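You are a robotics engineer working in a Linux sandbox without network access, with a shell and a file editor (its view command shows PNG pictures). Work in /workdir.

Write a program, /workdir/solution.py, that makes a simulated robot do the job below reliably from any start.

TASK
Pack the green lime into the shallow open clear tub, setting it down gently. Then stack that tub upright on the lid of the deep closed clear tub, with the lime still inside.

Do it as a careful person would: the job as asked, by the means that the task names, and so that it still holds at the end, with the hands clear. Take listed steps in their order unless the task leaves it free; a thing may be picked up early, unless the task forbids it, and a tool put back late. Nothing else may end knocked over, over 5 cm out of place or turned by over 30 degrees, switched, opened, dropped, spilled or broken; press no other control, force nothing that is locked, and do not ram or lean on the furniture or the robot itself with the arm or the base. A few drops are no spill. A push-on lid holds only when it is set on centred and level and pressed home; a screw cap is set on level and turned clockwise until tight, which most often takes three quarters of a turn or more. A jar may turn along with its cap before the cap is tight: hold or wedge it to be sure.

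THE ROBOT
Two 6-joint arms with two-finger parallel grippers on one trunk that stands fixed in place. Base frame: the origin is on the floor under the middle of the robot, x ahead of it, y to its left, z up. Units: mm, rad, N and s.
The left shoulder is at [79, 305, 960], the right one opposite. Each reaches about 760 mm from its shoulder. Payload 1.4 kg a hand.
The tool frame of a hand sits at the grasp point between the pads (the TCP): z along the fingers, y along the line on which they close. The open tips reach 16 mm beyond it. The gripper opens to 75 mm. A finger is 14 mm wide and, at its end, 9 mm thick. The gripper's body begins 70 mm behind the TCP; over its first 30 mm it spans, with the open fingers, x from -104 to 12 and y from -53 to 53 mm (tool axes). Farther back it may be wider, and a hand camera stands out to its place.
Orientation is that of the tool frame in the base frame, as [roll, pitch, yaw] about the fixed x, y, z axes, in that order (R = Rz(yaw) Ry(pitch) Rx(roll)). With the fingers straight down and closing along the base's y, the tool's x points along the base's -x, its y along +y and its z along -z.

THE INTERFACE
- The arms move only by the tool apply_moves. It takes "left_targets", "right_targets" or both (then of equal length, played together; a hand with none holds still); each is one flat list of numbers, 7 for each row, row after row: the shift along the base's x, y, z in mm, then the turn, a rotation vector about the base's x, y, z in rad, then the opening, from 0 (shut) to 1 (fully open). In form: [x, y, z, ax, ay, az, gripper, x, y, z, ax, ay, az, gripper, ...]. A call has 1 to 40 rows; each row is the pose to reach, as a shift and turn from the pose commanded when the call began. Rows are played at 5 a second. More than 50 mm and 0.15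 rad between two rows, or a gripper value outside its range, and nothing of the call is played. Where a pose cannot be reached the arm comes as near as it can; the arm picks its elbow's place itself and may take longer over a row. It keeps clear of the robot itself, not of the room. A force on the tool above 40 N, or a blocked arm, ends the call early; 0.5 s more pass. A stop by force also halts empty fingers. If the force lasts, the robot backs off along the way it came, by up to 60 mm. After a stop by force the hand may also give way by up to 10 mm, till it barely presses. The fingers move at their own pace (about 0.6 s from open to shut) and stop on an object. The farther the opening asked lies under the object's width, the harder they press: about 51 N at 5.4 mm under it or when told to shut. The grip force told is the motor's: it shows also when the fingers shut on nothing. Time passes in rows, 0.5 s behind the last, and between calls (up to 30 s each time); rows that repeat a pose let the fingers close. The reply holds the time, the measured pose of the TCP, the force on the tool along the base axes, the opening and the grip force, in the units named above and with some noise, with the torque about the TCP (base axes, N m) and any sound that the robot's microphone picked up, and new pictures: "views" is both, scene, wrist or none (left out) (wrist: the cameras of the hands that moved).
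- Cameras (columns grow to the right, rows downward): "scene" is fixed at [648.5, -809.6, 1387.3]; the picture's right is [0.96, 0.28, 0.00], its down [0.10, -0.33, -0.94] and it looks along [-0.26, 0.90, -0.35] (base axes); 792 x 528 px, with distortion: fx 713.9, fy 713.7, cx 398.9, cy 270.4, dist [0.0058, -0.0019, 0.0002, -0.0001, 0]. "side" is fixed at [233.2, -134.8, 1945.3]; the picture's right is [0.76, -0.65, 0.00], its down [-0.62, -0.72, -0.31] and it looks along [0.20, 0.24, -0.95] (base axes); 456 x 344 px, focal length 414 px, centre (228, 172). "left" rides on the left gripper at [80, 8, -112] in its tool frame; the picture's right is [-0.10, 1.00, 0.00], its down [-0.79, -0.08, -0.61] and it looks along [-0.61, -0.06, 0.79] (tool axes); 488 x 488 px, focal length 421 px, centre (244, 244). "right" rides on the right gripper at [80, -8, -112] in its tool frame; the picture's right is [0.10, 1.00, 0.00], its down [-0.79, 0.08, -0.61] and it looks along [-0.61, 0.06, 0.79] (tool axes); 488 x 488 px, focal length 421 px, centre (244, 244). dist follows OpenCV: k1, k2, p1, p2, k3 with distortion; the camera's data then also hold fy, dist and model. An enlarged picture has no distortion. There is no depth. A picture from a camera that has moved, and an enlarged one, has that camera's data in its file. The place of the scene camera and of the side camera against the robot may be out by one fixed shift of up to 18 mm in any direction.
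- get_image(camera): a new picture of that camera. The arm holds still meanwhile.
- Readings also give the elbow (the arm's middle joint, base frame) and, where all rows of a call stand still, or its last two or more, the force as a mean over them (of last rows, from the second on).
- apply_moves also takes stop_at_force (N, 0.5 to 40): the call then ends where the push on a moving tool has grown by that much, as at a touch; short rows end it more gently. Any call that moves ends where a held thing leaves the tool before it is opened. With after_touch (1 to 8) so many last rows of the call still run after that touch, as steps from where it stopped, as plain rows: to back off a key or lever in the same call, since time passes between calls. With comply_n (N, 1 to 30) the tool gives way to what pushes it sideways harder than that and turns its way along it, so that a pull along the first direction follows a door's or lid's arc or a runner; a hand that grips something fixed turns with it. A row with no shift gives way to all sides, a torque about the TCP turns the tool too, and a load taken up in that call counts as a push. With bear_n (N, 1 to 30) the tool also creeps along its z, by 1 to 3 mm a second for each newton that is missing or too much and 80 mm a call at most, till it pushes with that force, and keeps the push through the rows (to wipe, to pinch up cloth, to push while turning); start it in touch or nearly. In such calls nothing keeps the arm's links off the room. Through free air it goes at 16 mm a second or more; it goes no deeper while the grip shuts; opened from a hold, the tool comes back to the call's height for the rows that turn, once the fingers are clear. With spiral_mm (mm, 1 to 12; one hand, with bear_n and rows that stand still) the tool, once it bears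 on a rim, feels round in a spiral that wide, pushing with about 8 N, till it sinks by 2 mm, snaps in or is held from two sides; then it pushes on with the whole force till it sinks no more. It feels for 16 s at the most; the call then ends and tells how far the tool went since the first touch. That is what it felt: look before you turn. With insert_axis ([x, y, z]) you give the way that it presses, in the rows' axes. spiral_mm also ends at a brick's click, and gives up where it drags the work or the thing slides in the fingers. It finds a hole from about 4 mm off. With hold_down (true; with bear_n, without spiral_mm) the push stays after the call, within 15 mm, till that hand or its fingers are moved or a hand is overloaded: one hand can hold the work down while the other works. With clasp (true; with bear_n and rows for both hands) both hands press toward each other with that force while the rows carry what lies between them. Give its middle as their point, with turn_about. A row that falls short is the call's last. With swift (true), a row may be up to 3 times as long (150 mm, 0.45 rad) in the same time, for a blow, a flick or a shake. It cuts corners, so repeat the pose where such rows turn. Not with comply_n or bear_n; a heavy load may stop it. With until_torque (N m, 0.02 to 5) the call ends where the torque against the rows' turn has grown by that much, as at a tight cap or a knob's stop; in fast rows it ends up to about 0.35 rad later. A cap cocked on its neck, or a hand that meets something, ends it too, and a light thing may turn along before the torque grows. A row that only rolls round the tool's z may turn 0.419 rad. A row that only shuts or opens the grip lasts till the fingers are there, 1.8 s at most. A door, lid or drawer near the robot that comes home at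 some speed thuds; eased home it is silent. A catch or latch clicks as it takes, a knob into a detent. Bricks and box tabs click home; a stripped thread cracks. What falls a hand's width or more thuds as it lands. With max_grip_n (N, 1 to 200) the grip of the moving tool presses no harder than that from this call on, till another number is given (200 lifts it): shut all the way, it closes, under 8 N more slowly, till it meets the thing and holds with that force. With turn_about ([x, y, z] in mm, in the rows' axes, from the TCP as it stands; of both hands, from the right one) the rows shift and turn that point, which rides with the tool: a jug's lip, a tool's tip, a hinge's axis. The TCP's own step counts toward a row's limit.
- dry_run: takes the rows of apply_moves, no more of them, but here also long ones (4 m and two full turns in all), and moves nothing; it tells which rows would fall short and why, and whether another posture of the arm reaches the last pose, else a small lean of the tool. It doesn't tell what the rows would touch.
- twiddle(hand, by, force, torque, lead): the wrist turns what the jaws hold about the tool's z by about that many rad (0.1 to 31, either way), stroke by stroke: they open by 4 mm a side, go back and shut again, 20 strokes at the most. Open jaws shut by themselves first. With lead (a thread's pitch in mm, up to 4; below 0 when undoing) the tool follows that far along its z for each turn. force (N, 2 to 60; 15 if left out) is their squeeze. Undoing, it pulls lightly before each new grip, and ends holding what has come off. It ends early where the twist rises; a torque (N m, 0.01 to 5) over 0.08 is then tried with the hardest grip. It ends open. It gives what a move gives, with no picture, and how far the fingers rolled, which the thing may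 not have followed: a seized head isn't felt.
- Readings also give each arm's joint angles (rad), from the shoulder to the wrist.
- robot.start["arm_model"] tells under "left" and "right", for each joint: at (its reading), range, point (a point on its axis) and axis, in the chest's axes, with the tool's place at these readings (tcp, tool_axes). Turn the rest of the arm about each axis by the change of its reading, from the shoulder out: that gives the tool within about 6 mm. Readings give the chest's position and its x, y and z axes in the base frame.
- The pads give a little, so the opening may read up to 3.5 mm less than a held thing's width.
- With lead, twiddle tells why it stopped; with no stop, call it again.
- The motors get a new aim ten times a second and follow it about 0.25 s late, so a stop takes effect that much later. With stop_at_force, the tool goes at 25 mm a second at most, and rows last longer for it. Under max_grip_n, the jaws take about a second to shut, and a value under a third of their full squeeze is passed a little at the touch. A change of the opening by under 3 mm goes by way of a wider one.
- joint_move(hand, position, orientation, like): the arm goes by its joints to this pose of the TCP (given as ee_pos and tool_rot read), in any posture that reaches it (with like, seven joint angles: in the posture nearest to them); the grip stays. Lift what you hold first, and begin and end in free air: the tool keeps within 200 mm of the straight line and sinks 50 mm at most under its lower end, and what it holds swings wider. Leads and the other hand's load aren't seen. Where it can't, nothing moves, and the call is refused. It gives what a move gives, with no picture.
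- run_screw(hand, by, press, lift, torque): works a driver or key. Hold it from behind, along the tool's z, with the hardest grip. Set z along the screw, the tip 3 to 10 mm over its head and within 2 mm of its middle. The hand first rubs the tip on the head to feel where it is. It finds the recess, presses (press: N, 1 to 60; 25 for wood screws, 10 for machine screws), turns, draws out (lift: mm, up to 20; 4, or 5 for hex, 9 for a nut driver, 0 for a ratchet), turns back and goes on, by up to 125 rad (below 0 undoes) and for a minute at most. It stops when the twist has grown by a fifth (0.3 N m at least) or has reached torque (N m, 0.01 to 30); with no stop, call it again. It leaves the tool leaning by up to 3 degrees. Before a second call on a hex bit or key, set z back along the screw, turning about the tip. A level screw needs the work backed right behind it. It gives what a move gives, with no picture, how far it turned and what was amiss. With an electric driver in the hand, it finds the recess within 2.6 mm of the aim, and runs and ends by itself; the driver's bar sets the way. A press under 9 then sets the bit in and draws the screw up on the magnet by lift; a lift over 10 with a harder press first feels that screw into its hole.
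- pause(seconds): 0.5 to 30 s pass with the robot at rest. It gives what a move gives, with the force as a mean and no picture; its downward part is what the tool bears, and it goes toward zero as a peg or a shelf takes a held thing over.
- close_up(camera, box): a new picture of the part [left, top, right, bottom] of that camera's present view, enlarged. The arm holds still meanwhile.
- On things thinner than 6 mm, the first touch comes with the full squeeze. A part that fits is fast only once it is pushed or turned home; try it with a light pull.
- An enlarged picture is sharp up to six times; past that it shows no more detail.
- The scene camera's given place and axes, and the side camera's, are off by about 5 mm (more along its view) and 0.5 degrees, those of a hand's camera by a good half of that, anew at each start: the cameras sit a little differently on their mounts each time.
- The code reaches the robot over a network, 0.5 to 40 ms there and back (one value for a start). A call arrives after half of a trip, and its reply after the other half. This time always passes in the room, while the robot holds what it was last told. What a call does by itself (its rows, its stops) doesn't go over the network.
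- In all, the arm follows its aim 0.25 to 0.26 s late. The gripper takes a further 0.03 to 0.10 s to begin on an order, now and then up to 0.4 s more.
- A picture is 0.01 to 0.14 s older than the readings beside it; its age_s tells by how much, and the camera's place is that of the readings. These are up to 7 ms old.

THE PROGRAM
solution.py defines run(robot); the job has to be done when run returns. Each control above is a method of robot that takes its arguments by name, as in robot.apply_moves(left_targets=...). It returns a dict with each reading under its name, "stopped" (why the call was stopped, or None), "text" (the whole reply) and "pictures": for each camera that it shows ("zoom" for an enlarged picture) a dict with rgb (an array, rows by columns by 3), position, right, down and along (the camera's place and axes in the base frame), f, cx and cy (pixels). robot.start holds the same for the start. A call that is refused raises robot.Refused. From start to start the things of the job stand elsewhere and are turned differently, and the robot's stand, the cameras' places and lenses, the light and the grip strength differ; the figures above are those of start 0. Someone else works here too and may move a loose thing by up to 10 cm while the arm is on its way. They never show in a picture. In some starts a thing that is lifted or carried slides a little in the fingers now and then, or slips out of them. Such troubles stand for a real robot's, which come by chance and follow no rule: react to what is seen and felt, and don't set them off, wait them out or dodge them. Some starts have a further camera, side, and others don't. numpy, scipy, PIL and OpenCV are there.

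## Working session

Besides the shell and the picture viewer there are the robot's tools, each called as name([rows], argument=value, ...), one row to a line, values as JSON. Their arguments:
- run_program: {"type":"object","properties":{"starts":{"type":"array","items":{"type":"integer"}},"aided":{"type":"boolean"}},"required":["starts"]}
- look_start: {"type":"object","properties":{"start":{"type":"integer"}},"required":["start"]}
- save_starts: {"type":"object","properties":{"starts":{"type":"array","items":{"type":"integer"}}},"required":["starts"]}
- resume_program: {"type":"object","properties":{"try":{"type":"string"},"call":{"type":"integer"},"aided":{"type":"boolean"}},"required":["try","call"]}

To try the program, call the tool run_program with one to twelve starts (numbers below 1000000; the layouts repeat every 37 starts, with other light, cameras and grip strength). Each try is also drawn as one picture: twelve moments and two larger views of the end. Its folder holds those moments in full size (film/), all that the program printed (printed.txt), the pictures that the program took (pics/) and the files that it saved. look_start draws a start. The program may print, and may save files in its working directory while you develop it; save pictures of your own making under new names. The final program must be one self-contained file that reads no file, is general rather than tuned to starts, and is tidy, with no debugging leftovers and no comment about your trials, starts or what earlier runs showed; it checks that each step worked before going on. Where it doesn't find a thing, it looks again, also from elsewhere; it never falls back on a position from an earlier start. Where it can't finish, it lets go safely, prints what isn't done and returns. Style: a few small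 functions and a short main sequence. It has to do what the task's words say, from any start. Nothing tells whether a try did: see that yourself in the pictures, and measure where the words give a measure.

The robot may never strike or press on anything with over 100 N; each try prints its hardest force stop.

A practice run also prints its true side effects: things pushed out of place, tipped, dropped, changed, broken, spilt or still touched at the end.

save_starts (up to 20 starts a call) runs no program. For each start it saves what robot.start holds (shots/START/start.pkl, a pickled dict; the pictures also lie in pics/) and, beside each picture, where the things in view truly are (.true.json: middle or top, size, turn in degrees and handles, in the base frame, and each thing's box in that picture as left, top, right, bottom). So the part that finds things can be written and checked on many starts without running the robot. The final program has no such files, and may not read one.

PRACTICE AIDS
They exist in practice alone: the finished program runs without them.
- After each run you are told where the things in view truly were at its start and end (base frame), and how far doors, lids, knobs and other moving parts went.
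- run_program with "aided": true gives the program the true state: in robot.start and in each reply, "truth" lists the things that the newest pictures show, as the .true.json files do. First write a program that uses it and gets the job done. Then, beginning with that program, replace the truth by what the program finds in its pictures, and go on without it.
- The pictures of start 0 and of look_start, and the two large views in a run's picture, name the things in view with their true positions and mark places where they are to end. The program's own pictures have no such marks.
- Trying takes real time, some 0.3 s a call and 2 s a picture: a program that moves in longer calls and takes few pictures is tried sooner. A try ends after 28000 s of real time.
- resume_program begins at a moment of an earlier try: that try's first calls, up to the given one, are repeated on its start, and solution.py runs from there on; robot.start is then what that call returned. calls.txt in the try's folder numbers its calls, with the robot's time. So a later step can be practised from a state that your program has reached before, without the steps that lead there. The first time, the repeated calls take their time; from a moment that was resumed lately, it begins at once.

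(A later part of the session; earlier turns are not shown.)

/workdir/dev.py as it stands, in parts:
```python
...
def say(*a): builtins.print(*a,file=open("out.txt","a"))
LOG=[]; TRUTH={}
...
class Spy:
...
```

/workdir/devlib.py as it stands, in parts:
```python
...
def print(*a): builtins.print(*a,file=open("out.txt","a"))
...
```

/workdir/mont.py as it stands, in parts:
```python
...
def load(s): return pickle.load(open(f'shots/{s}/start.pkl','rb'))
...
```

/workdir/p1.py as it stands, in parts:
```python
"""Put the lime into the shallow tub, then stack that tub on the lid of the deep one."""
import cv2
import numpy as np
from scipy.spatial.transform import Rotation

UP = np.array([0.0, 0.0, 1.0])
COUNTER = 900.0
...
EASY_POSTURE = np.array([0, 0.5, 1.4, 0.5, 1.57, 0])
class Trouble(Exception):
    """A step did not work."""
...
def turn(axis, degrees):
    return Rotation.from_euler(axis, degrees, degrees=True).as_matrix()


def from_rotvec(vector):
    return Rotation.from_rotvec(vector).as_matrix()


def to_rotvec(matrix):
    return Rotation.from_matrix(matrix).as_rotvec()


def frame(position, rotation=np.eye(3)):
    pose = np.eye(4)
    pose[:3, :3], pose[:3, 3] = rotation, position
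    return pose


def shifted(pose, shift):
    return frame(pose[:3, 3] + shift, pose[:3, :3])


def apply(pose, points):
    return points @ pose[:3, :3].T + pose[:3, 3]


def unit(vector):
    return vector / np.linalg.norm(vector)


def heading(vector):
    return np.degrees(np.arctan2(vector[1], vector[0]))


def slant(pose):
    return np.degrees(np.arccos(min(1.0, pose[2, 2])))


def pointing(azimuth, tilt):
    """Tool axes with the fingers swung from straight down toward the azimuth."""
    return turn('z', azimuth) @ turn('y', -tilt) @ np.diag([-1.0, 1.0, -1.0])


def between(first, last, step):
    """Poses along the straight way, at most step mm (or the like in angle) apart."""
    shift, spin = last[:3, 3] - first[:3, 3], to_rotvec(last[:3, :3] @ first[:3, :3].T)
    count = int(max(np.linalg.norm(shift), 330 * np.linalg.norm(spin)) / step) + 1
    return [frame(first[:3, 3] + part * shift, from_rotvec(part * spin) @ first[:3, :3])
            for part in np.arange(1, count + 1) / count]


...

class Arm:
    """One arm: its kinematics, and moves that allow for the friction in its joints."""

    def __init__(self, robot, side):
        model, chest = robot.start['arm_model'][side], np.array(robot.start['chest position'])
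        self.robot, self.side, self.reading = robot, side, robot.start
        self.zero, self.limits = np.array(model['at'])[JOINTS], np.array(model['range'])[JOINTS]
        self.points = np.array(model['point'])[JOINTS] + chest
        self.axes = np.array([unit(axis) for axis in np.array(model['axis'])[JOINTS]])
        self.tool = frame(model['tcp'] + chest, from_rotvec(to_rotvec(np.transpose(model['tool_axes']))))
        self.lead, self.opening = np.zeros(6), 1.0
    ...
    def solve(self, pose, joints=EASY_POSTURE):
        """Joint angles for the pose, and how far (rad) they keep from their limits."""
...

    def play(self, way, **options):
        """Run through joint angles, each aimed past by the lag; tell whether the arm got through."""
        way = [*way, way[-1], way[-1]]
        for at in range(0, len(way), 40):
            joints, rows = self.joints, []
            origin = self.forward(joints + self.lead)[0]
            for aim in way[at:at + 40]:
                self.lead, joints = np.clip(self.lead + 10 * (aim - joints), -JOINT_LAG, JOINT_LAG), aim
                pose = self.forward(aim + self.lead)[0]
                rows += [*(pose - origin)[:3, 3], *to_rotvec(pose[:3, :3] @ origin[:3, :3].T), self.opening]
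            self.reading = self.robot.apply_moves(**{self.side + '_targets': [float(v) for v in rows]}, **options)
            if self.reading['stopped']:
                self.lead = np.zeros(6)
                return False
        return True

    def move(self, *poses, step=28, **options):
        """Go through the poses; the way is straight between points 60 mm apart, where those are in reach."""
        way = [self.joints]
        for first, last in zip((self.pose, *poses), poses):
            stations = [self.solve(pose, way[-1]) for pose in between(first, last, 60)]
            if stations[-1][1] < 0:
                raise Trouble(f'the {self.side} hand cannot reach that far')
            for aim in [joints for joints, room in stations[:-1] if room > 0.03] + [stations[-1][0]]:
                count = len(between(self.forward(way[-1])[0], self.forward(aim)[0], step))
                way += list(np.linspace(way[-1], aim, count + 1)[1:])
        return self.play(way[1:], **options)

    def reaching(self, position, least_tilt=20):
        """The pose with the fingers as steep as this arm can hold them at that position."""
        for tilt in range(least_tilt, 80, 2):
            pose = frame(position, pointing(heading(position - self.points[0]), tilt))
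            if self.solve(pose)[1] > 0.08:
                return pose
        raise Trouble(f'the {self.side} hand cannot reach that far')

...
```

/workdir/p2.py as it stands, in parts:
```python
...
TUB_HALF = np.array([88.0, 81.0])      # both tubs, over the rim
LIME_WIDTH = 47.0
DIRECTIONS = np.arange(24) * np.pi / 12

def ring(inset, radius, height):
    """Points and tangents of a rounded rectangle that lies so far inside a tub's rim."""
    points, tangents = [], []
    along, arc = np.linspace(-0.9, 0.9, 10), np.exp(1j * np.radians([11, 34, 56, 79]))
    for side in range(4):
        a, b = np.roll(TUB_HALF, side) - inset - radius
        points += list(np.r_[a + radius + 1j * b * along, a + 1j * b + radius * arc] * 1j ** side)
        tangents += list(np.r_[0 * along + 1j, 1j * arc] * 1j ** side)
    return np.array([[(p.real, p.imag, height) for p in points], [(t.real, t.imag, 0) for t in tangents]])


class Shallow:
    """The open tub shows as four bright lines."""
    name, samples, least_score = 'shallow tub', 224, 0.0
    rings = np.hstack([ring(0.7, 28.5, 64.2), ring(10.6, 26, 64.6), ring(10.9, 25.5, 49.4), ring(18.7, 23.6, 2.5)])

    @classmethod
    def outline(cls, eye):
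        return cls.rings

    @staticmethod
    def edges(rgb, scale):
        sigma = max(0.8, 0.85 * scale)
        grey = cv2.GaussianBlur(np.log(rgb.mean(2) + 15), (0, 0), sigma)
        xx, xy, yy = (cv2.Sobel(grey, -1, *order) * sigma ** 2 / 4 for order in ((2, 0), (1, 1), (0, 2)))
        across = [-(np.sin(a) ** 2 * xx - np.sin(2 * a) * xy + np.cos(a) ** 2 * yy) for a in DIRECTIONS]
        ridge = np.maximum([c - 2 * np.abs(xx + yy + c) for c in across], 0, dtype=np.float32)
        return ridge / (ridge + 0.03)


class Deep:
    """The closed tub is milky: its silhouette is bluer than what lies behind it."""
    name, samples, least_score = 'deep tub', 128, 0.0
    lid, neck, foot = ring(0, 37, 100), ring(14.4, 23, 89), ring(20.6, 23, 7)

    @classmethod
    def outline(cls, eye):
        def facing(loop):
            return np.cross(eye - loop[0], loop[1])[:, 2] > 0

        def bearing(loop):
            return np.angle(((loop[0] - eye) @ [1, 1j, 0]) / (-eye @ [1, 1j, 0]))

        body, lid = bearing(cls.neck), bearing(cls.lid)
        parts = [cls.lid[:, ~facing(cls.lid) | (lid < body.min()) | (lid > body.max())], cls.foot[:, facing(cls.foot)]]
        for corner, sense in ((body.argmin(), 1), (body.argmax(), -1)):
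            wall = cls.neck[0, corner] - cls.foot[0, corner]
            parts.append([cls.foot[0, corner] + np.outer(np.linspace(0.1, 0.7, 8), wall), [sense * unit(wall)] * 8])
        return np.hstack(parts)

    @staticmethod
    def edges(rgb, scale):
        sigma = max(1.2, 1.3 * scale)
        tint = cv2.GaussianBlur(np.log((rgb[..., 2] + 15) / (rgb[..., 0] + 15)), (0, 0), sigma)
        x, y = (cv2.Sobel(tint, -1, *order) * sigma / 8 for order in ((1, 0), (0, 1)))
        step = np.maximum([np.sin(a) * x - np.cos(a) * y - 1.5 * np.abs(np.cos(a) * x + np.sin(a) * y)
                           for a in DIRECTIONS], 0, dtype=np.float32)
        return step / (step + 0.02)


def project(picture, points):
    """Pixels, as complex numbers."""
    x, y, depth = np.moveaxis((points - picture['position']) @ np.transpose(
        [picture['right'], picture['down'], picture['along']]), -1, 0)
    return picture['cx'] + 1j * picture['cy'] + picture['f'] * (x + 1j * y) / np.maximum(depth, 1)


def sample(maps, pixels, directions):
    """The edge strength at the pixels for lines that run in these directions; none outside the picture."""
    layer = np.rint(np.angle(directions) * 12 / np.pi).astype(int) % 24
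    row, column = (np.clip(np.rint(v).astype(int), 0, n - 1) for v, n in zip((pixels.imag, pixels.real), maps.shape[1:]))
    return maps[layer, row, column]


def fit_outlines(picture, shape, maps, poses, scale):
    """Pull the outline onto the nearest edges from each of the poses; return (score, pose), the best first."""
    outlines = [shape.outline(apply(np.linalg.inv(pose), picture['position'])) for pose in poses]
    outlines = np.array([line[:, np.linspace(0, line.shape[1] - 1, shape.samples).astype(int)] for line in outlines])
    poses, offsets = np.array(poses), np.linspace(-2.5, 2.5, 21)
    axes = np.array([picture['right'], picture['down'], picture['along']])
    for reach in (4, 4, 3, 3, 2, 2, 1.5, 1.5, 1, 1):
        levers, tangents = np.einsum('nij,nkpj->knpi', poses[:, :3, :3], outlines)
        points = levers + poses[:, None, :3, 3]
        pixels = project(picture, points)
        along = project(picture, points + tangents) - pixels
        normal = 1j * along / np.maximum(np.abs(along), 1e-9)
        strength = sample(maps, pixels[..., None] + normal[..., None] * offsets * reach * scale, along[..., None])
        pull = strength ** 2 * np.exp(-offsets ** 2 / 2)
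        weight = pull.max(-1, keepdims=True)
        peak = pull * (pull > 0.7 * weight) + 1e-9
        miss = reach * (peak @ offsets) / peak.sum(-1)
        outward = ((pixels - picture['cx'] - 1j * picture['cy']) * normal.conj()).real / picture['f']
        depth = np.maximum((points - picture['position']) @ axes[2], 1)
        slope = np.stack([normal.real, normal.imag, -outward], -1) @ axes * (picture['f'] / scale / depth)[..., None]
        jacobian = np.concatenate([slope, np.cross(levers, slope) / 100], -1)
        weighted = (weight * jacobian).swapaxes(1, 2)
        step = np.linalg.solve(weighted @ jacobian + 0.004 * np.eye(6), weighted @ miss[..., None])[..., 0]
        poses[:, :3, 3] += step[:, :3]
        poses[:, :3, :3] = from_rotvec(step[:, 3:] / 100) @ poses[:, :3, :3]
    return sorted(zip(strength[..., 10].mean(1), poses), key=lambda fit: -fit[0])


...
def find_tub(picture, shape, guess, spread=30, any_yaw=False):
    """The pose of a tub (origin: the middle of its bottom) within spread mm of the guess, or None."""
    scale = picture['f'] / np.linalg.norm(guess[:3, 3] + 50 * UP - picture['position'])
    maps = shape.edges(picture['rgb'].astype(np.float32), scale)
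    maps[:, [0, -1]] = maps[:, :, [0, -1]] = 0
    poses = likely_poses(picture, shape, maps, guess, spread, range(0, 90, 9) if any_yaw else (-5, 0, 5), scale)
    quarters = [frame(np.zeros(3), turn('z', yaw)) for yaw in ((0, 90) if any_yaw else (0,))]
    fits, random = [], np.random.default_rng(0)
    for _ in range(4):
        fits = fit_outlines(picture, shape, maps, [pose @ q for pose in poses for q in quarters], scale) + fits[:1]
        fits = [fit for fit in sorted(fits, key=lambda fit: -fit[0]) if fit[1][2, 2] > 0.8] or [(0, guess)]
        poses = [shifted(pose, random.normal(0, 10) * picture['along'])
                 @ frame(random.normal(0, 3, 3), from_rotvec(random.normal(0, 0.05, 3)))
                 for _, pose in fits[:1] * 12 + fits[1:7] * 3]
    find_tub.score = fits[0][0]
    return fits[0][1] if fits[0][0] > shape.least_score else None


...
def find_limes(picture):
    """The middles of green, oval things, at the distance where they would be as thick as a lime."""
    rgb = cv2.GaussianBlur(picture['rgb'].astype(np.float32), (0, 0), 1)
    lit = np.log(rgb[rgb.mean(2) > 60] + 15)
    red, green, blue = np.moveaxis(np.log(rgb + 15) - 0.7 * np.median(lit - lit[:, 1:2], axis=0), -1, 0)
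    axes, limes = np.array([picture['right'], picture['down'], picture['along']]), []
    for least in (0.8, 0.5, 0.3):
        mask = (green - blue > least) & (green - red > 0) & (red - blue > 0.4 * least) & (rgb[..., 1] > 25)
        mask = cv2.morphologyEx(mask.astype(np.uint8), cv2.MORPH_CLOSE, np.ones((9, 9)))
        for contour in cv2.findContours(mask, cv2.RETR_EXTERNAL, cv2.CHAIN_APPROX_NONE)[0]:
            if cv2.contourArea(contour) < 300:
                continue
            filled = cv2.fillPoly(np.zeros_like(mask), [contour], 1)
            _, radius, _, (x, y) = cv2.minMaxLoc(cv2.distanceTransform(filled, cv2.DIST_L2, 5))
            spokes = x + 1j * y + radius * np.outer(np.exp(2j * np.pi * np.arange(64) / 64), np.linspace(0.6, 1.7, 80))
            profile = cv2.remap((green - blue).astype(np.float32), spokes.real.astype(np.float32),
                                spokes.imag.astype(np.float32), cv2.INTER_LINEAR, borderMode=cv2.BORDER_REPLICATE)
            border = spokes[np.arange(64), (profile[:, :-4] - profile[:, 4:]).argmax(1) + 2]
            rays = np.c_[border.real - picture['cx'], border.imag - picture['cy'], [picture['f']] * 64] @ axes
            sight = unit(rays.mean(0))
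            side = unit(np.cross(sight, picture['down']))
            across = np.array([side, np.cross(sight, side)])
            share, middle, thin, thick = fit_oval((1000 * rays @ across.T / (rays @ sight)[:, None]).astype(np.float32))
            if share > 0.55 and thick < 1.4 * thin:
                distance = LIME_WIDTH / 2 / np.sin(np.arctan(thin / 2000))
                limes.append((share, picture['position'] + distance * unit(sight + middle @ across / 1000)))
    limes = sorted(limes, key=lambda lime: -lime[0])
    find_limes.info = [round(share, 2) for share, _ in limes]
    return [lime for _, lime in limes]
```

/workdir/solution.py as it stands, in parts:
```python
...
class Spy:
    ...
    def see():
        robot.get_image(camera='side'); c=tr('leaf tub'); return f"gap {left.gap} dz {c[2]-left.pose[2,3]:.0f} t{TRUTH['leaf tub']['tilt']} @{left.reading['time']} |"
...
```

```bash
cd /workdir; mkdir -p old; cp p1.py p2.py p3.py old/
python - <<'E'
s=open('p1.py').read()
s=s.replace('''def unit(vector):''','''def backed(pose, distance):
    """The tool drawn back along its fingers."""
    return shifted(pose, -distance * pose[:3, 2])


def apart(first, second):
    return np.linalg.norm((first - second)[:3, 3])


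def angle(first, second):
    return np.degrees(np.linalg.norm(to_rotvec(first[:3, :3] @ second[:3, :3].T)))


def unit(vector):''')
s=s.replace('''class Arm:
    """One arm: its kinematics, and moves that allow for the friction in its joints."""
''','''class Arm:
    """One arm: its kinematics, its camera, and moves that allow for the friction in its joints."""
''')
s=s.replace('''        """Run through joint angles, each aimed past by the lag; tell whether the arm got through."""
        way = [*way, way[-1], way[-1]]''','''        """Run through joint angles, each aimed past by the lag."""
        way = [*way, way[-1], way[-1]]''')
s=s.replace('''                self.lead = np.zeros(6)
                return False
        return True
''','''                self.lead = np.zeros(6)
                raise Trouble(self.reading['stopped'])
''')
s=s.replace('''        return self.play(way[1:], **options)
''','''        self.play(way[1:], **options)
        if apart(self.pose, poses[-1]) > 40:
            raise Trouble(f'the {self.side} hand did not get there')
''')
s+='''
    def look(self, box=None):
        """A picture from the hand's camera, or an enlarged part of one, placed by the corrected pose."""
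        reply = self.robot.close_up(camera=self.side, box=box) if box else self.robot.get_image(camera=self.side)
        read = frame(self.reading[self.side + '_ee_pos'],
                     Rotation.from_euler('xyz', self.reading[self.side + '_tool_rot']).as_matrix())
        return Picture(reply['pictures']['zoom' if box else self.side], self.pose @ inv(read))

    def level(self, picture, tub):
        """Correct the hand's pose, and the picture's, so that the tub in it stands flat on the counter."""
        pose = self.pose
        fix = frame(pose[:3, 3], from_rotvec(np.cross(tub[:3, 2], UP))) @ frame(-pose[:3, 3])
        rise = (COUNTER - (fix @ tub)[2, 3]) * UP
        self.tool, self.points = shifted(self.tool @ inv(pose) @ fix @ pose, rise), self.points + rise
        picture.pose = shifted(fix @ picture.pose, rise)
        return shifted(fix @ tub, rise)

'''
s=s.replace('import numpy as np\n','import numpy as np\nfrom numpy.linalg import inv\n')
s=s.replace('def play(self, way, **options)','def play(self, way)').replace("[float(v) for v in rows]}, **options)","[float(v) for v in rows]})").replace('step=28, **options','step=28').replace('self.play(way[1:], **options)','self.play(way[1:])')
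s=s.replace('''

    def look(self''','''
    def look(self''').replace("**options)\n    def look","**options)\n\n    def look")
open('p1.py','w').write(s)

s=open('p2.py').read()
i=s.index('def project'); j=s.index('def sample')
s=s[:i]+s[j:]
s=s.replace('''def ring(inset''','''class Picture:
    """An image and the pose of its camera. Pixels are complex numbers: column + 1j * row."""

    def __init__(self, data, fix):
        self.rgb, self.f, self.middle = data['rgb'].astype(np.float32), data['f'], data['cx'] + 1j * data['cy']
        self.pose = fix @ frame(data['position'], np.transpose([data['right'], data['down'], data['along']]))

    @property
    def eye(self):
        return self.pose[:3, 3]

    def project(self, points):
        x, y, depth = np.moveaxis((points - self.eye) @ self.pose[:3, :3], -1, 0)
        return self.middle + self.f * (x + 1j * y) / np.maximum(depth, 1)

    def rays(self, pixels):
        slope = (pixels - self.middle) / self.f
        return np.c_[slope.real, slope.imag, np.ones(len(slope))] @ self.pose[:3, :3].T

    def box(self, point, size):
        """The square part of the picture that shows size mm round the point."""
        pixel, half = self.project(point), int(self.f * size / 2 / np.linalg.norm(point - self.eye))
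        left, top = (int(np.clip(v - half, 0, len(self.rgb) - 2 * half)) for v in (pixel.real, pixel.imag))
        return [left, top, left + 2 * half, top + 2 * half]

    def on_plane(self, point, base, height):
        """Where the line of sight to the point lies so high over the pose base."""
        first, last = apply(inv(base), np.array([self.eye, point]))[:, 2]
        return self.eye + (point - self.eye) * (height - first) / (last - first)


def ring(inset''')
s=s.replace("project(picture, ","picture.project(").replace("picture['position']","picture.eye").replace("picture['f']","picture.f").replace("np.linalg.inv(","inv(")
s=s.replace("    axes = np.array([picture['right'], picture['down'], picture['along']])\n","    axes = picture.pose[:3, :3].T\n")
s=s.replace("(pixels - picture['cx'] - 1j * picture['cy'])","(pixels - picture.middle)").replace("picture['rgb'].astype(np.float32)","picture.rgb").replace("picture['along'])\n","picture.pose[:3, 2])\n")
s=s.replace("    axes, limes = np.array([picture['right'], picture['down'], picture['along']]), []\n","    greenness, limes = np.sqrt(np.maximum(rgb[..., 1] - rgb[..., 2], 0) + 10), []\n")
s=s.replace('''cv2.remap((green - blue).astype(np.float32), spokes.real.astype(np.float32),
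                                spokes.imag.astype(np.float32), cv2.INTER_LINEAR, borderMode=cv2.BORDER_REPLICATE)''','''cv2.remap(greenness, spokes.real.astype(np.float32), spokes.imag.astype(np.float32),
                                cv2.INTER_LINEAR, borderMode=cv2.BORDER_REPLICATE)''')
s=s.replace('''            border = spokes[np.arange(64), (profile[:, :-4] - profile[:, 4:]).argmax(1) + 2]
            rays = np.c_[border.real - picture['cx'], border.imag - picture['cy'], [picture.f] * 64] @ axes
''','''            rays = picture.rays(spokes[np.arange(64), (profile[:, :-4] - profile[:, 4:]).argmax(1) + 2])
''').replace("picture['down']))","picture.pose[:3, 1]))").replace('LIME_WIDTH = 47.0','LIME_WIDTH = 46.4')
s=s.replace("'shallow tub', 224, 0.0","'shallow tub', 224, 0.25").replace("'deep tub', 128, 0.0","'deep tub', 128, 0.28")
open('p2.py','w').write(s+'\n\n')
E
grep -n "picture\[" p2.py; tail -32 p1.py
cat > p3.py <<'E'
# ---------------------------------------------------------------- planning

TUB_HEIGHT, LID_HEIGHT = 65.0, 115.0   # the shallow tub; the deep one up to the handle of its lid
WALL_LEAN = 16                         # degrees: fingers leaning so across the wall hold the tub without sag
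CAMERA = np.array([80, 0, -112])
# Balls (x, y, z, radius in tool axes) that stand for the gripper's body, its camera and the wrist.
HAND = np.array([(x, y, -82, 14) for x in (0, -92) for y in (-42, 0, 42)]
                + [(30, 0, -128, 10), (55, 0, -126, 10), (86, 0, -124, 24), (-44, 0, -150, 45), (-44, 0, -220, 45)])
FINGERS = np.array([(x, y, z, 12) for x, z in ((0, 4), (0, -35), (-35, -35)) for y in (-24, 24)])
OPEN_HAND = np.vstack([HAND, FINGERS * [1, 1.7, 1, 1]])
TUB_SHELL = np.array([(x * (78 - inset), y * (71 - inset), z, 10) for inset, z in ((0, 55), (16, 10))
                      for x, y in ((1, 0), (1, .6), (.9, .9), (.6, 1), (0, 1)) for x in (x, -x) for y in (y, -y)])


def clearance(pose, balls, tub, height):
    """The least distance from balls that ride on the pose to the box round a tub."""
    local = apply(inv(tub) @ pose, balls[:, :3])
    outside = np.c_[np.abs(local[:, :2]) - TUB_HALF + 25, local[:, 2] - height]
    sideways = np.linalg.norm(np.maximum(outside[:, :2], 0), axis=1) - 25
    return (np.hypot(np.maximum(sideways, 0), np.maximum(outside[:, 2], 0)) - balls[:, 3]).min()


def viewpoint(arm, target, distance, azimuth=None, off_axis=23):
    """A pose, high over the counter, from which the hand's camera sees the target clear of the fingers."""
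    if azimuth is None:
        azimuth = heading(target - arm.points[0])
    options = product(range(-40, 41, 10), range(40, 76, 5), range(-120, 121, 20))
    for aside, tilt, roll in sorted(options, key=lambda o: abs(o[0]) + 1.5 * abs(o[1] - 50) + abs(o[2]) / 8):
        sight = pointing(azimuth + aside, tilt)
        axes = sight @ turn('z', roll) @ turn('y', off_axis)
        pose = frame(target - distance * sight[:, 2] - axes @ CAMERA, axes)
        if pose[2, 3] > COUNTER + 135 and pose[0, 3] > 250 and arm.solve(pose)[1] > 0.1:
            return pose
    raise Trouble(f'the {arm.side} hand cannot get a view')


def lime_grip(arm, lime, tub):
    """The steepest pose on the lime that the arm can take with its open hand clear of the tub."""
    options = product(range(-40, 41, 20), range(30, 66, 4), range(-90, 91, 15))
    for aside, tilt, roll in sorted(options, key=lambda o: abs(o[0]) + o[1] + abs(o[2]) / 2):
        pose = frame(lime, pointing(heading(lime - arm.points[0]) + aside, tilt) @ turn('z', roll))
        if all(clearance(p, OPEN_HAND, tub, TUB_HEIGHT) > 6 and arm.solve(p)[1] > 0.08
               and (apply(p, OPEN_HAND[:, :3])[:, 2] - OPEN_HAND[:, 3]).min() > COUNTER + 3
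               for p in (pose, backed(pose, 35), backed(pose, 70))):
            return pose
    raise Trouble(f'the {arm.side} hand cannot get at the lime')


def wall_grips(lime):
    """Tool poses, in the shallow tub's own axes, that pinch the middle of a wall away from the lime."""
    for wall, azimuth, tilt in product(range(4), (0, 180), range(-20, 60, 5)):
        rim = frame(np.zeros(3), turn('z', 90 * wall)) @ frame([0, TUB_HALF[1 - wall % 2] - 6, TUB_HEIGHT - 1])
        grip = rim @ frame(np.zeros(3), turn('x', -WALL_LEAN) @ pointing(azimuth, tilt))
        grip = backed(grip, -24 / np.cos(np.radians(tilt)))
        if clearance(grip, HAND, np.eye(4), TUB_HEIGHT) > 3 and np.linalg.norm(grip[:3, 3] - lime) > 55:
            yield grip


def carry_route(tub, goal, pull):
    """Poses of the tub: just off the ground, high enough for the goal and pulled nearer, and over the goal."""
    over = max(goal[2, 3], tub[2, 3]) + 35
    flat = from_rotvec(np.cross(tub[:3, 2], UP)) @ tub[:3, :3]
    return [shifted(tub, 35 * UP), frame([*tub[:2, 3] + pull, over], flat), frame([*goal[:2, 3], over], goal[:3, :3])]


def plan_carry(arm, tub, lime, goals, deep):
    """The best (grip, goal, pull) for this arm to take the shallow tub to one of the goals, or None."""
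    def margin(poses, joints=EASY_POSTURE):
        worst = 1.0
        for pose in poses:
            joints, room = arm.solve(pose, joints)
            free = min(clearance(pose, np.vstack([HAND, FINGERS]), deep, LID_HEIGHT),
                       (apply(pose, HAND[:, :3])[:, 2] - HAND[:, 3]).min() - COUNTER)
            worst = min(worst, room / 0.25, (free - 5) / 25)
            if worst < 0.2:
                break
        return worst

    def handling(pose):
        return margin([pose, backed(pose, 70), backed(pose, 130), shifted(pose, 35 * UP)])

    plans = []
    for grip in wall_grips(lime):
        pick = handling(tub @ grip)
        for goal in goals if pick >= 0.2 else []:
            hides_tub = on_lid(goal) and (goal @ grip)[1, 3] < goal[1, 3] - 40
            place = 0 if hides_tub else handling(goal @ grip)
            for pull in ((0, 0), (-30, 0), (-25, 25), (-60, 0), (-50, 50), (-90, 20)) if place >= 0.3 else []:
                route = carry_route(tub, goal, pull)
                way = between(route[0], route[1], 40) + between(route[1], route[2], 80)
                if min(clearance(pose, TUB_SHELL, deep, LID_HEIGHT) for pose in way) < 10:
                    continue
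                room = min(pick, place, margin([pose @ grip for pose in way]))
                if room >= 0.2:
                    plans.append((room - angle(goal, tub) / 400 - np.hypot(*pull) / 300, grip, goal, pull))
                if room >= 0.6:
                    break
    return max(plans, key=lambda plan: plan[0])[1:] if plans else None


def on_lid(tub):
    return tub[2, 3] > COUNTER + LID_HEIGHT / 2


def lid_goals(deep):
    return [deep @ frame(LID_HEIGHT * UP, turn('z', yaw)) for yaw in range(0, 360, 90)]


def handy_goals(deep):
    """Places on the counter beside the deep tub, between the two arms."""
    return [frame(deep[:3, 3] + [-20, -280, 0], turn('z', yaw)) for yaw in range(0, 360, 30)]


E
sed -i 's/^import cv2$/from itertools import product\n\nimport cv2/' p1.py
cat > tp.py <<'E'
import pickle,glob,json,time,types,sys
exec(open('p1.py').read()+open('p2.py').read()+open('p3.py').read())
np.set_printoptions(suppress=True,linewidth=200,precision=1)
def truth(s):
    T={}
    for f in glob.glob(f'shots/{s}/pics/*.true.json'):
        j=json.load(open(f)); j=j if isinstance(j,list) else j.get('things',j)
        for t in j: T[t['name']]=t
    return T
def desc(p,tub):
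    g,goal,pull=p; G=goal@g
    return f"grip {(G-goal)[:3,3].round()} tilt {round(np.degrees(np.arccos(-G[2,2])))} az {round(heading(G[:3,2]))} pull {pull} swing {angle(goal,tub):.0f}"
if __name__=='__main__':
  for s in range(int(sys.argv[1]),37,2):
    T=truth(s); st=pickle.load(open(f'shots/{s}/start.pkl','rb')); left,right=[Arm(types.SimpleNamespace(start=st),h) for h in('left','right')]
    tub=frame(np.r_[T['leaf tub']['centre'][:2],900],turn('z',T['leaf tub']['yaw'])); deep=frame(np.r_[T['clear tub']['centre'][:2],900],turn('z',-90)); lime=np.array([0,0,27.])
    t0=time.time(); p=plan_carry(left,tub,lime,lid_goals(deep),deep)
    if p: print(s,tub[:2,3],deep[:2,3],desc(p,tub),round(time.time()-t0,1)); continue
    for a in (left,right):
        p=plan_carry(a,tub,lime,handy_goals(deep),deep)
        if p:
            q=plan_carry(left,p[1],lime,lid_goals(deep),deep); print(s,tub[:2,3],deep[:2,3],'TWO',a.side,desc(p,tub),'then',q and desc(q,p[1]),round(time.time()-t0,1))
        else: print(s,'none',a.side)
E
(python tp.py 0 > my/o1.txt & python tp.py 1 > my/o2.txt; wait); sort -n my/o1.txt my/o2.txt
```

```text
    def reaching(self, position, least_tilt=20):
        """The pose with the fingers as steep as this arm can hold them at that position."""
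        for tilt in range(least_tilt, 80, 2):
            pose = frame(position, pointing(heading(position - self.points[0]), tilt))
            if self.solve(pose)[1] > 0.08:
                return pose
        raise Trouble(f'the {self.side} hand cannot reach that far')

    def grip(self, gap, rows=5, **options):
        """Shut the fingers (gap 0), or open them steadily to the gap."""
        self.opening = gap / 75
        steps = np.linspace(min(self.gap / 75, self.opening), self.opening, rows + 1)[1:]
        targets = [float(v) for step in steps for v in (0, 0, 0, 0, 0, 0, step)]
        self.reading = self.robot.apply_moves(**{self.side + '_targets': targets}, **options)


    def look(self, box=None):
        """A picture from the hand's camera, or an enlarged part of one, placed by the corrected pose."""
        reply = self.robot.close_up(camera=self.side, box=box) if box else self.robot.get_image(camera=self.side)
        read = frame(self.reading[self.side + '_ee_pos'],
                     Rotation.from_euler('xyz', self.reading[self.side + '_tool_rot']).as_matrix())
        return Picture(reply['pictures']['zoom' if box else self.side], self.pose @ inv(read))

    def level(self, picture, tub):
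        """Correct the hand's pose, and the picture's, so that the tub in it stands flat on the counter."""
        pose = self.pose
        fix = frame(pose[:3, 3], from_rotvec(np.cross(tub[:3, 2], UP))) @ frame(-pose[:3, 3])
        rise = (COUNTER - (fix @ tub)[2, 3]) * UP
        self.tool, self.points = shifted(self.tool @ inv(pose) @ fix @ pose, rise), self.points + rise
        picture.pose = shifted(fix @ picture.pose, rise)
        return shifted(fix @ tub, rise)

0 [557.  -4.] [490. 280.] grip [29. 75. 41.] tilt 52 az -13 pull (0, 0) swing 10 3.6
1 [517. -55.] [540. 280.] grip [29. 68. 41.] tilt 52 az -13 pull (0, 0) swing 23 4.0
2 [ 561. -111.] [590. 280.] grip [29. 75. 41.] tilt 52 az -13 pull (-50, 50) swing 14 3.2
3 [540. -37.] [540. 330.] grip [29. 75. 41.] tilt 52 az -13 pull (0, 0) swing 28 3.6
4 [581.  16.] [590. 280.] grip [29. 68. 41.] tilt 52 az -13 pull (0, 0) swing 20 3.5
5 [482. -53.] [540. 230.] grip [29. 68. 41.] tilt 52 az -13 pull (0, 0) swing 24 4.7
6 [472. -52.] [490. 280.] grip [29. 68. 41.] tilt 52 az -13 pull (0, 0) swing 14 3.6
7 [476. -69.] [540. 230.] grip [29. 68. 41.] tilt 52 az -13 pull (0, 0) swing 12 3.9
8 [519. -14.] [540. 330.] grip [29. 68. 41.] tilt 52 az -13 pull (0, 0) swing 37 3.0
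9 [522.  22.] [590. 230.] TWO left grip [-75. -17.  41.] tilt 38 az -69 pull (0, 0) swing 6 then grip [29. 68. 41.] tilt 52 az -13 pull (-30, 0) swing 0 10.3
9 [522.  22.] [590. 230.] TWO right grip [ 14. -68.  41.] tilt 34 az 26 pull (0, 0) swing 6 then grip [29. 68. 41.] tilt 52 az -13 pull (-30, 0) swing 0 19.8
10 [522.   4.] [540. 230.] grip [34. 68. 41.] tilt 57 az -11 pull (0, 0) swing 9 2.6
11 [ 496. -121.] [540. 280.] grip [34. 68. 41.] tilt 57 az -11 pull (-30, 0) swing 34 3.3
12 [545.   2.] [590. 280.] grip [29. 68. 41.] tilt 52 az -13 pull (-25, 25) swing 45 3.6
13 [533.  76.] [540. 280.] TWO left grip [-60. -47.  41.] tilt 29 az -29 pull (0, 0) swing 14 then grip [29. 68. 41.] tilt 52 az -13 pull (0, 0) swing 30 12.1
13 [533.  76.] [540. 280.] TWO right grip [ 55. -47.  41.] tilt 47 az 45 pull (0, 0) swing 14 then grip [29. 68. 41.] tilt 52 az -13 pull (0, 0) swing 30 22.0
14 [524. -86.] [540. 280.] grip [34. 68. 41.] tilt 57 az -11 pull (0, 0) swing 4 3.8
15 [ 553. -111.] [590. 280.] grip [29. 75. 41.] tilt 52 az -13 pull (-60, 0) swing 7 2.0
16 [ 472. -158.] [540. 230.] grip [29. 75. 41.] tilt 52 az -13 pull (-25, 25) swing 14 3.6
17 [476. -90.] [490. 230.] grip [29. 75. 41.] tilt 52 az -13 pull (-25, 25) swing 42 2.3
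18 [569. -38.] [540. 230.] grip [34. 75. 41.] tilt 57 az -11 pull (0, 0) swing 5 3.7
19 [530. -90.] [540. 230.] TWO left grip [-45. -59.  41.] tilt 52 az -47 pull (0, 0) swing 9 then grip [29. 75. 41.] tilt 52 az -13 pull (0, 0) swing 30 6.9
19 [530. -90.] [540. 230.] TWO right grip [-23.  74.  41.] tilt 38 az 9 pull (0, 0) swing 9 then grip [29. 75. 41.] tilt 52 az -13 pull (0, 0) swing 30 17.1
20 [510.  -1.] [540. 230.] grip [29. 75. 41.] tilt 52 az -13 pull (0, 0) swing 30 3.5
21 [602.  27.] [590. 230.] TWO right grip [-68.  29.  41.] tilt 52 az 77 pull (0, 0) swing 11 then grip [29. 75. 41.] tilt 52 az -13 pull (-30, 0) swing 0 9.2
21 none left
22 [500.  85.] [540. 330.] TWO left grip [-20. -68.  41.] tilt 38 az -9 pull (0, 0) swing 6 then grip [29. 68. 41.] tilt 52 az -13 pull (0, 0) swing 30 19.0
22 [500.  85.] [540. 330.] TWO right grip [-22. -66.  41.] tilt 34 az -4 pull (0, 0) swing 6 then grip [29. 68. 41.] tilt 52 az -13 pull (0, 0) swing 30 27.6
23 [484. -22.] [540. 280.] grip [29. 75. 41.] tilt 52 az -13 pull (0, 0) swing 17 2.4
24 [550. -33.] [490. 280.] grip [29. 75. 41.] tilt 52 az -13 pull (0, 0) swing 4 2.0
25 [507. -16.] [540. 280.] grip [29. 75. 41.] tilt 52 az -13 pull (0, 0) swing 36 2.2
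26 [554. -48.] [540. 230.] TWO left grip [-13. -80.  41.] tilt 52 az -17 pull (0, 0) swing 7 then grip [20. 75. 41.] tilt 43 az -18 pull (-90, 20) swing 30 7.0
26 [554. -48.] [540. 230.] TWO right grip [-52.  46.  41.] tilt 34 az 34 pull (0, 0) swing 7 then grip [20. 75. 41.] tilt 43 az -18 pull (-90, 20) swing 30 15.4
27 [554.  -8.] [540. 280.] grip [29. 75. 41.] tilt 52 az -13 pull (0, 0) swing 5 1.9
28 [465.  92.] [490. 330.] TWO left grip [ 29. -75.  41.] tilt 52 az 13 pull (0, 0) swing 7 then grip [29. 75. 41.] tilt 52 az -13 pull (0, 0) swing 0 9.4
28 [465.  92.] [490. 330.] TWO right grip [-68.  11.  41.] tilt 29 az 59 pull (0, 0) swing 7 then grip [29. 75. 41.] tilt 52 az -13 pull (0, 0) swing 0 16.0
29 [559.  26.] [590. 330.] grip [34. 68. 41.] tilt 57 az -11 pull (0, 0) swing 2 2.4
30 [563.   2.] [590. 280.] grip [29. 68. 41.] tilt 52 az -13 pull (0, 0) swing 14 2.1
31 [598.   9.] [590. 230.] TWO left grip [-51. -62.  41.] tilt 52 az -47 pull (0, 0) swing 26 then grip [29. 68. 41.] tilt 52 az -13 pull (-25, 25) swing 30 5.4
31 [598.   9.] [590. 230.] TWO right grip [-47.  55.  41.] tilt 47 az 45 pull (0, 0) swing 4 then grip [34. 75. 41.] tilt 57 az -11 pull (-60, 0) swing 30 10.1
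32 [ 531. -163.] [590. 230.] grip [29. 68. 41.] tilt 52 az -13 pull (-50, 50) swing 1 2.0
33 [447. -63.] [490. 230.] grip [29. 68. 41.] tilt 52 az -13 pull (0, 0) swing 9 2.1
34 [472.  31.] [540. 330.] grip [29. 75. 41.] tilt 52 az -13 pull (0, 0) swing 8 2.5
35 [ 503. -108.] [540. 330.] grip [34. 68. 41.] tilt 57 az -11 pull (0, 0) swing 10 1.9
36 [588.   8.] [590. 280.] grip [34. 68. 41.] tilt 57 az -11 pull (-30, 0) swing 17 2.0
```

```bash
cd /workdir; sed -i 's/for yaw in range(0, 360, 30)\]/for yaw in range(0, 360, 90)]/' p3.py
python - <<'E'
s=open('p1.py').read().replace("**options)\n\n\n    def look","**options)\n\n    def look")
open('p1.py','w').write(s+'\n')
E
cat > p4.py <<'E'
# ---------------------------------------------------------------- finding the things

LIME_OVER_COUNTER, LIME_OVER_TUB = 23.0, 27.0
LIME_SHARE = 0.3                       # of the weight of the packed tub
FAR = 130                              # mm round a place within which a look finds a thing


def park(arm):
    """Take the hand up and back to its own side."""
    x, y, z = arm.pose[:3, 3]
    way = [frame([min(x, 300), y, 1020], pointing(heading([x, y] - arm.points[0, :2]), 14))] if z < COUNTER + 20 else []
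    arm.opening = 1.0
    arm.move(*way, frame([300, 1.1 * arm.points[0, 1], COUNTER + 220], pointing(0, 38)))


def places(first):
    """Places along the counter to look at, outward from the first."""
    return [frame([x, first + y, COUNTER]) for x in (540, 660) for y in (0, -170, 170, -340, 340) if abs(first + y) < 620]


def see_tub(arm, shape, guess, spread=FAR, distance=330, **view):
    """Look for a tub near the guess; one that stands on the counter also levels the hand."""
    arm.move(viewpoint(arm, guess[:3, 3] + 40 * UP, distance, **view))
    picture = arm.look()
    tub = find_tub(picture, shape, guess, spread, any_yaw=spread >= FAR)
    if tub is None:
        raise Trouble(f'the {shape.name} is not where it was expected')
    if not on_lid(tub) and slant(tub) < 12:
        tub = arm.level(picture, tub)
    return tub, picture


def see_lime(picture, guess, spread=FAR):
    """The lime on the counter near the guess, placed by both its size and the counter's height."""
    for lime in find_limes(picture):
        lying = picture.on_plane(lime, frame(COUNTER * UP), LIME_OVER_COUNTER)
        fits = np.linalg.norm(lime - lying) < 0.2 * np.linalg.norm(lime - picture.eye)
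        if fits and np.linalg.norm(lying - guess) < 1.5 * spread:
            return (lime + lying) / 2
    raise Trouble('the lime is not where it was expected')


def lime_in(picture, tub):
    """Where the lime lies in the tub's own axes, or None if it is not seen there."""
    for lime in find_limes(picture):
        lying = picture.on_plane(lime, tub, LIME_OVER_TUB)
        local = apply(inv(tub), lying)
        if np.linalg.norm(lime - lying) < 0.15 * np.linalg.norm(lime - picture.eye) and all(abs(local[:2]) < 58):
            return local
    return None


def search(arms, name, guesses, see):
    """Look at one place after the other, each with the nearer hand, till see(arm, guess) finds the thing."""
    for guess in guesses:
        arm, other = sorted(arms, key=lambda arm: abs(arm.points[0, 1] - guess[1, 3] + 80))
        try:
            if other.pose[0, 3] > 330 or abs(other.pose[1, 3]) < 280:
                park(other)
            return see(arm, guess)
        except Trouble:
            continue
    raise Trouble(f'the {name} was not found')


def survey_deep(arm, guess):
    return see_tub(arm, Deep, see_tub(arm, Deep, guess, distance=400)[0], 30, 360)[0]


def survey_shallow(arm, guess):
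    tub, picture = see_tub(arm, Shallow, guess, distance=380)
    if apart(tub, guess) > 70:
        tub, picture = see_tub(arm, Shallow, tub, 30)
    return tub, lime_in(picture, tub)


def survey_lime(arm, guess):
    target = guess[:3, 3] + LIME_OVER_COUNTER * UP
    arm.move(viewpoint(arm, target, 400))
    return see_lime(arm.look(), target)


# ---------------------------------------------------------------- packing the lime

def pick_lime(arm, lime, tub):
    """Close in on the lime, looking again on the way, and lift it."""
    for _ in range(4):
        arm.move(viewpoint(arm, lime, 270))
        lime = see_lime(arm.look(), lime)
        grip = lime_grip(arm, lime, tub)
        arm.move(backed(grip, 70))
        lime = see_lime(arm.look(), lime)
        if np.linalg.norm(lime - grip[:3, 3]) < 25:
            break
    else:
        raise Trouble('the lime keeps moving')
    grip = frame(lime, grip[:3, :3])
    try:
        arm.move(backed(grip, 35), grip, step=12)
        arm.grip(0, 7, max_grip_n=12)
        if not 38 < arm.gap < 64:
            raise Trouble('the fingers missed the lime')
    except Trouble:
        let_go(arm, 75)
        raise
    return grip


def held_lime(arm, picture):
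    """The lime's middle in the axes of the hand that holds it."""
    seen = [apply(inv(arm.pose), lime) for lime in find_limes(picture)]
    return next((lime * [1, 0, 1] for lime in seen if np.linalg.norm(lime) < 25), np.zeros(3))


def put_lime(arm, pose):
    """Lower the lime slowly a little past the pose, where it should touch, and release it there."""
    arm.move(shifted(pose, 22 * UP), step=16)
    arm.move(shifted(pose, -7 * UP), step=4)
    if arm.pose[2, 3] > pose[2, 3] + 12:
        raise Trouble('something is under the lime')
    let_go(arm, 75)


def pack_lime(arm, lime, tub):
    grip = pick_lime(arm, lime, tub)
    above = arm.reaching(grip[:3, 3] + 115 * UP)
    try:
        arm.move(shifted(grip, 30 * UP), above, step=20)
        tub, picture = see_tub(arm, Shallow, tub, distance=310, off_axis=18)
        for _ in range(3):
            goal = arm.reaching(apply(tub, LIME_OVER_TUB * UP), 30)
            arm.move(arm.reaching(backed(goal, 25)[:3, 3] + 70 * UP))
            picture = arm.look()
            near = find_tub(picture, Shallow, tub, 15)
            if near is not None and apart(near, tub) < 25:
                break
            tub, picture = see_tub(arm, Shallow, tub, distance=310, off_axis=18)
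        if arm.gap < 38:
            raise Trouble('the lime slipped out')
        goal = frame(apply(near if near is not None else tub, LIME_OVER_TUB * UP), goal[:3, :3])
        put_lime(arm, goal @ frame(-held_lime(arm, picture)))
    except Trouble:
        arm.move(arm.reaching(np.r_[arm.pose[:2, 3], above[2, 3]]))
        if arm.gap > 38 and arm.opening == 0:
            arm.move(above)
            put_lime(arm, grip)
        raise


def let_go(arm, gap, distance=110):
    """Open slowly and draw the hand out backward."""
    arm.grip(gap, 8)
    pose = arm.pose
    for length in range(distance, 30, -20):
        if arm.solve(backed(pose, length))[1] > 0.02:
            break
    arm.move(backed(pose, length), step=14)
    if arm.pose[2, 3] < COUNTER + 110:
        arm.move(arm.reaching(np.r_[arm.pose[:2, 3], COUNTER + 125]))


# ---------------------------------------------------------------- moving the shallow tub

def watch_from(watcher):
    """How the second hand looks on: from its own side, well clear of the hand at work."""
    return dict(distance=440, azimuth=-70 * np.sign(watcher.points[0, 1]))


def watch_tub(watcher, expected, spread=30):
    """The shallow tub near the expected pose in an enlarged picture, and that picture."""
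    picture = watcher.look(watcher.view.box(expected[:3, 3] + 10 * UP, 340))
    tub = find_tub(picture, Shallow, expected, spread)
    if tub is None:
        raise Trouble('the shallow tub is not where it should be')
    return tub, picture


def take_tub(holder, watcher, tub, grip):
    """Pinch the tub's wall; return where the holder and where the watcher have the tub."""
    seen, watcher.view = see_tub(watcher, Shallow, tub, 40, **watch_from(watcher))
    tub = see_tub(holder, Shallow, tub, 40)[0]
    holder.opening = 0.6
    holder.move(backed(tub @ grip, 130), backed(tub @ grip, 70))
    try:
        if apart(watch_tub(watcher, seen)[0], seen) > 14:
            raise Trouble('the shallow tub has moved')
        holder.move(tub @ grip, step=12)
        holder.grip(0, max_grip_n=200)
        if not 8 < holder.gap < 18:
            raise Trouble('the fingers missed the wall of the tub')
    except Trouble:
        let_go(holder, 45, 130)
        raise
    return tub, seen


def seat_tub(holder, watcher, tub, lime, deep):
    """Steer the weight of the held tub over the lid's narrow handle and lower it till it rests there."""
    deep, watcher.view = see_tub(watcher, Deep, deep, aim=95, **watch_from(watcher))
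    lowered = False
    for _ in range(10):
        tub, picture = watch_tub(watcher, tub, 40)
        deep = find_tub(picture, Deep, deep, 15)
        if deep is None:
            raise Trouble('the deep tub is not where it was')
        seen = lime_in(picture, tub)
        lime = lime if seen is None else seen
        goal = min(lid_goals(deep), key=lambda goal: angle(goal, tub)) @ frame(-LIME_SHARE * lime * [1, 1, 0])
        along, across, gap = (tub - goal)[:3, 3] @ deep[:3, :3]
        say(f'   seat along {along:.1f} across {across:.1f} gap {gap:.1f} ang {angle(goal,tub):.1f} lime {lime} seen {seen is not None}')
        aligned = abs(across) < 2 and abs(along) < 6 and slant(inv(goal) @ tub) < 3
        if aligned and lowered and gap < 5:
            return
        start, change = holder.pose, shifted(goal, (-7 if aligned else 9) * UP) @ inv(tub)
        way = [shifted(start, (10 - gap) * UP)] if gap < 4 and not aligned else []
        holder.move(*way, change @ start, step=4 if aligned else 10)
        tub, lowered = holder.pose @ inv(start) @ tub, aligned
    raise Trouble('the tub would not settle over the handle')


def carry_tub(holder, watcher, tub, lime, deep, plan):
    """Take the shallow tub to the plan's goal while the other hand watches; if that fails, put it back."""
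    grip, goal, pull = plan
    tub, seen = take_tub(holder, watcher, tub, grip)
    way_back = [tub @ grip]
    try:
        for station in carry_route(tub, goal, pull)[:2]:
            holder.move(station @ grip, step=12)
            way_back.insert(0, holder.pose)
            expected = holder.pose @ inv(grip)
            held = tub @ inv(seen) @ watch_tub(watcher, seen @ inv(tub) @ expected)[0]
            say(f'   held off {apart(held,expected):.1f} ang {angle(held,expected):.1f}')
            if apart(held, expected) > 22 or angle(held, expected) > 11:
                raise Trouble('the tub slid in the fingers')
            grip = inv(held) @ holder.pose
        holder.move(carry_route(tub, goal, pull)[2] @ grip, step=20)
        way_back.insert(0, shifted(holder.pose, 10 * UP))
        if on_lid(goal):
            seat_tub(holder, watcher, holder.pose @ inv(grip), lime, deep)
        else:
            holder.move(shifted(goal, -12 * UP) @ grip, step=5)
    except Trouble:
        for pose in way_back if holder.gap > 5 else []:
            holder.move(pose, step=8 if pose is way_back[-1] else 18)
        raise
    finally:
        let_go(holder, 42, 130)


def move_tub(arms, tub, lime, deep, to_lid):
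    """Stack the tub if the arm on that side can; else bring it to where both arms reach it well."""
    near, far = sorted(arms, key=lambda arm: abs(arm.points[0, 1] - deep[1, 3]))
    choices = [(near, far, lid_goals(deep))] * to_lid + [(near, far, handy_goals(deep)), (far, near, handy_goals(deep))]
    for holder, watcher, goals in choices:
        plan = plan_carry(holder, tub, lime, goals, deep)
        if plan:
            say('   plan',holder.side,(plan[1]@plan[0]-plan[1])[:3,3],plan[1][:3,3],plan[2])
            park(holder)
            carry_tub(holder, watcher, tub, lime, deep, plan)
            return plan[1]
    raise Trouble('no hand can take the shallow tub from where it is')


# ---------------------------------------------------------------- the job

def main(robot):
    arms = [Arm(robot, 'left'), Arm(robot, 'right')]
    last_deep, last_tub = [], []
    for _ in range(10):
        try:
            for arm in arms:
                park(arm)
            deep = search(arms, 'deep tub', last_deep + places(280), survey_deep)
            tub, lime = search(arms, 'shallow tub', last_tub + places(0) + lid_goals(deep)[:1], survey_shallow)
            say('round',deep[:3,3],tub[:3,3],slant(tub),lime)
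            last_deep, last_tub = [deep], [tub]
            if lime is None:
                pack_lime(arms[1], search(arms, 'lime', places(-280), survey_lime), tub)
            elif on_lid(tub) and slant(inv(deep) @ tub) < 6:
                print('The lime is in the shallow tub, and that stands on the lid.')
                return
            else:
                last_tub = [move_tub(arms, tub, lime, deep, True)] + last_tub
        except (Trouble, robot.Refused) as trouble:
            say('TROUBLE',len(LOG)-1,trouble)
    print('Not done.')
E
python - <<'E'
s=open('/workdir/p4.py').read()
s=s.replace("def see_tub(arm, shape, guess, spread=FAR, distance=330, **view):","def see_tub(arm, shape, guess, spread=FAR, distance=330, aim=40, **view):").replace("guess[:3, 3] + 40 * UP, distance","guess[:3, 3] + aim * UP, distance")
open('/workdir/p4.py','w').write(s)
E
cat > dev2.py <<'E'

_ft=find_tub
def find_tub(picture,shape,guess,spread=30,any_yaw=False):
    r=_ft(picture,shape,guess,spread,any_yaw)
    n='leaf tub' if shape is Shallow else 'clear tub'; t=TRUTH.get(n); d=''
    if t and r is not None: d=f"true {t['centre']} y{t['yaw']} t{t.get('tilt')} err {apply(r,UP*(32.5 if shape is Shallow else 50))-t['centre']} slant {slant(r):.1f}"
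    say(' ',len(LOG)-1,shape.name[:4],f'{find_tub.score:.2f}','NONE' if r is None else '',f'sp{spread}',d)
    FITS.append((len(LOG)-1,picture.pose.copy(),shape.name,guess,spread,any_yaw,r,find_tub.score))
    return r
FITS=[]
def run(robot):
    try: main(Spy(robot))
    finally: pickle.dump(LOG,open('log.pkl','wb')); pickle.dump(FITS,open('fits.pkl','wb')); say('END',len(LOG)-1,[r['time'] for n,k,r in LOG if 'time' in r][-1])
E
cat > b.sh <<'E'
cat p1.py p2.py p3.py p4.py dev.py dev2.py > solution.py; python -m pyflakes solution.py 2>/dev/null | head; python -c "import solution"
E
sh b.sh
```

```text
(no output)
```

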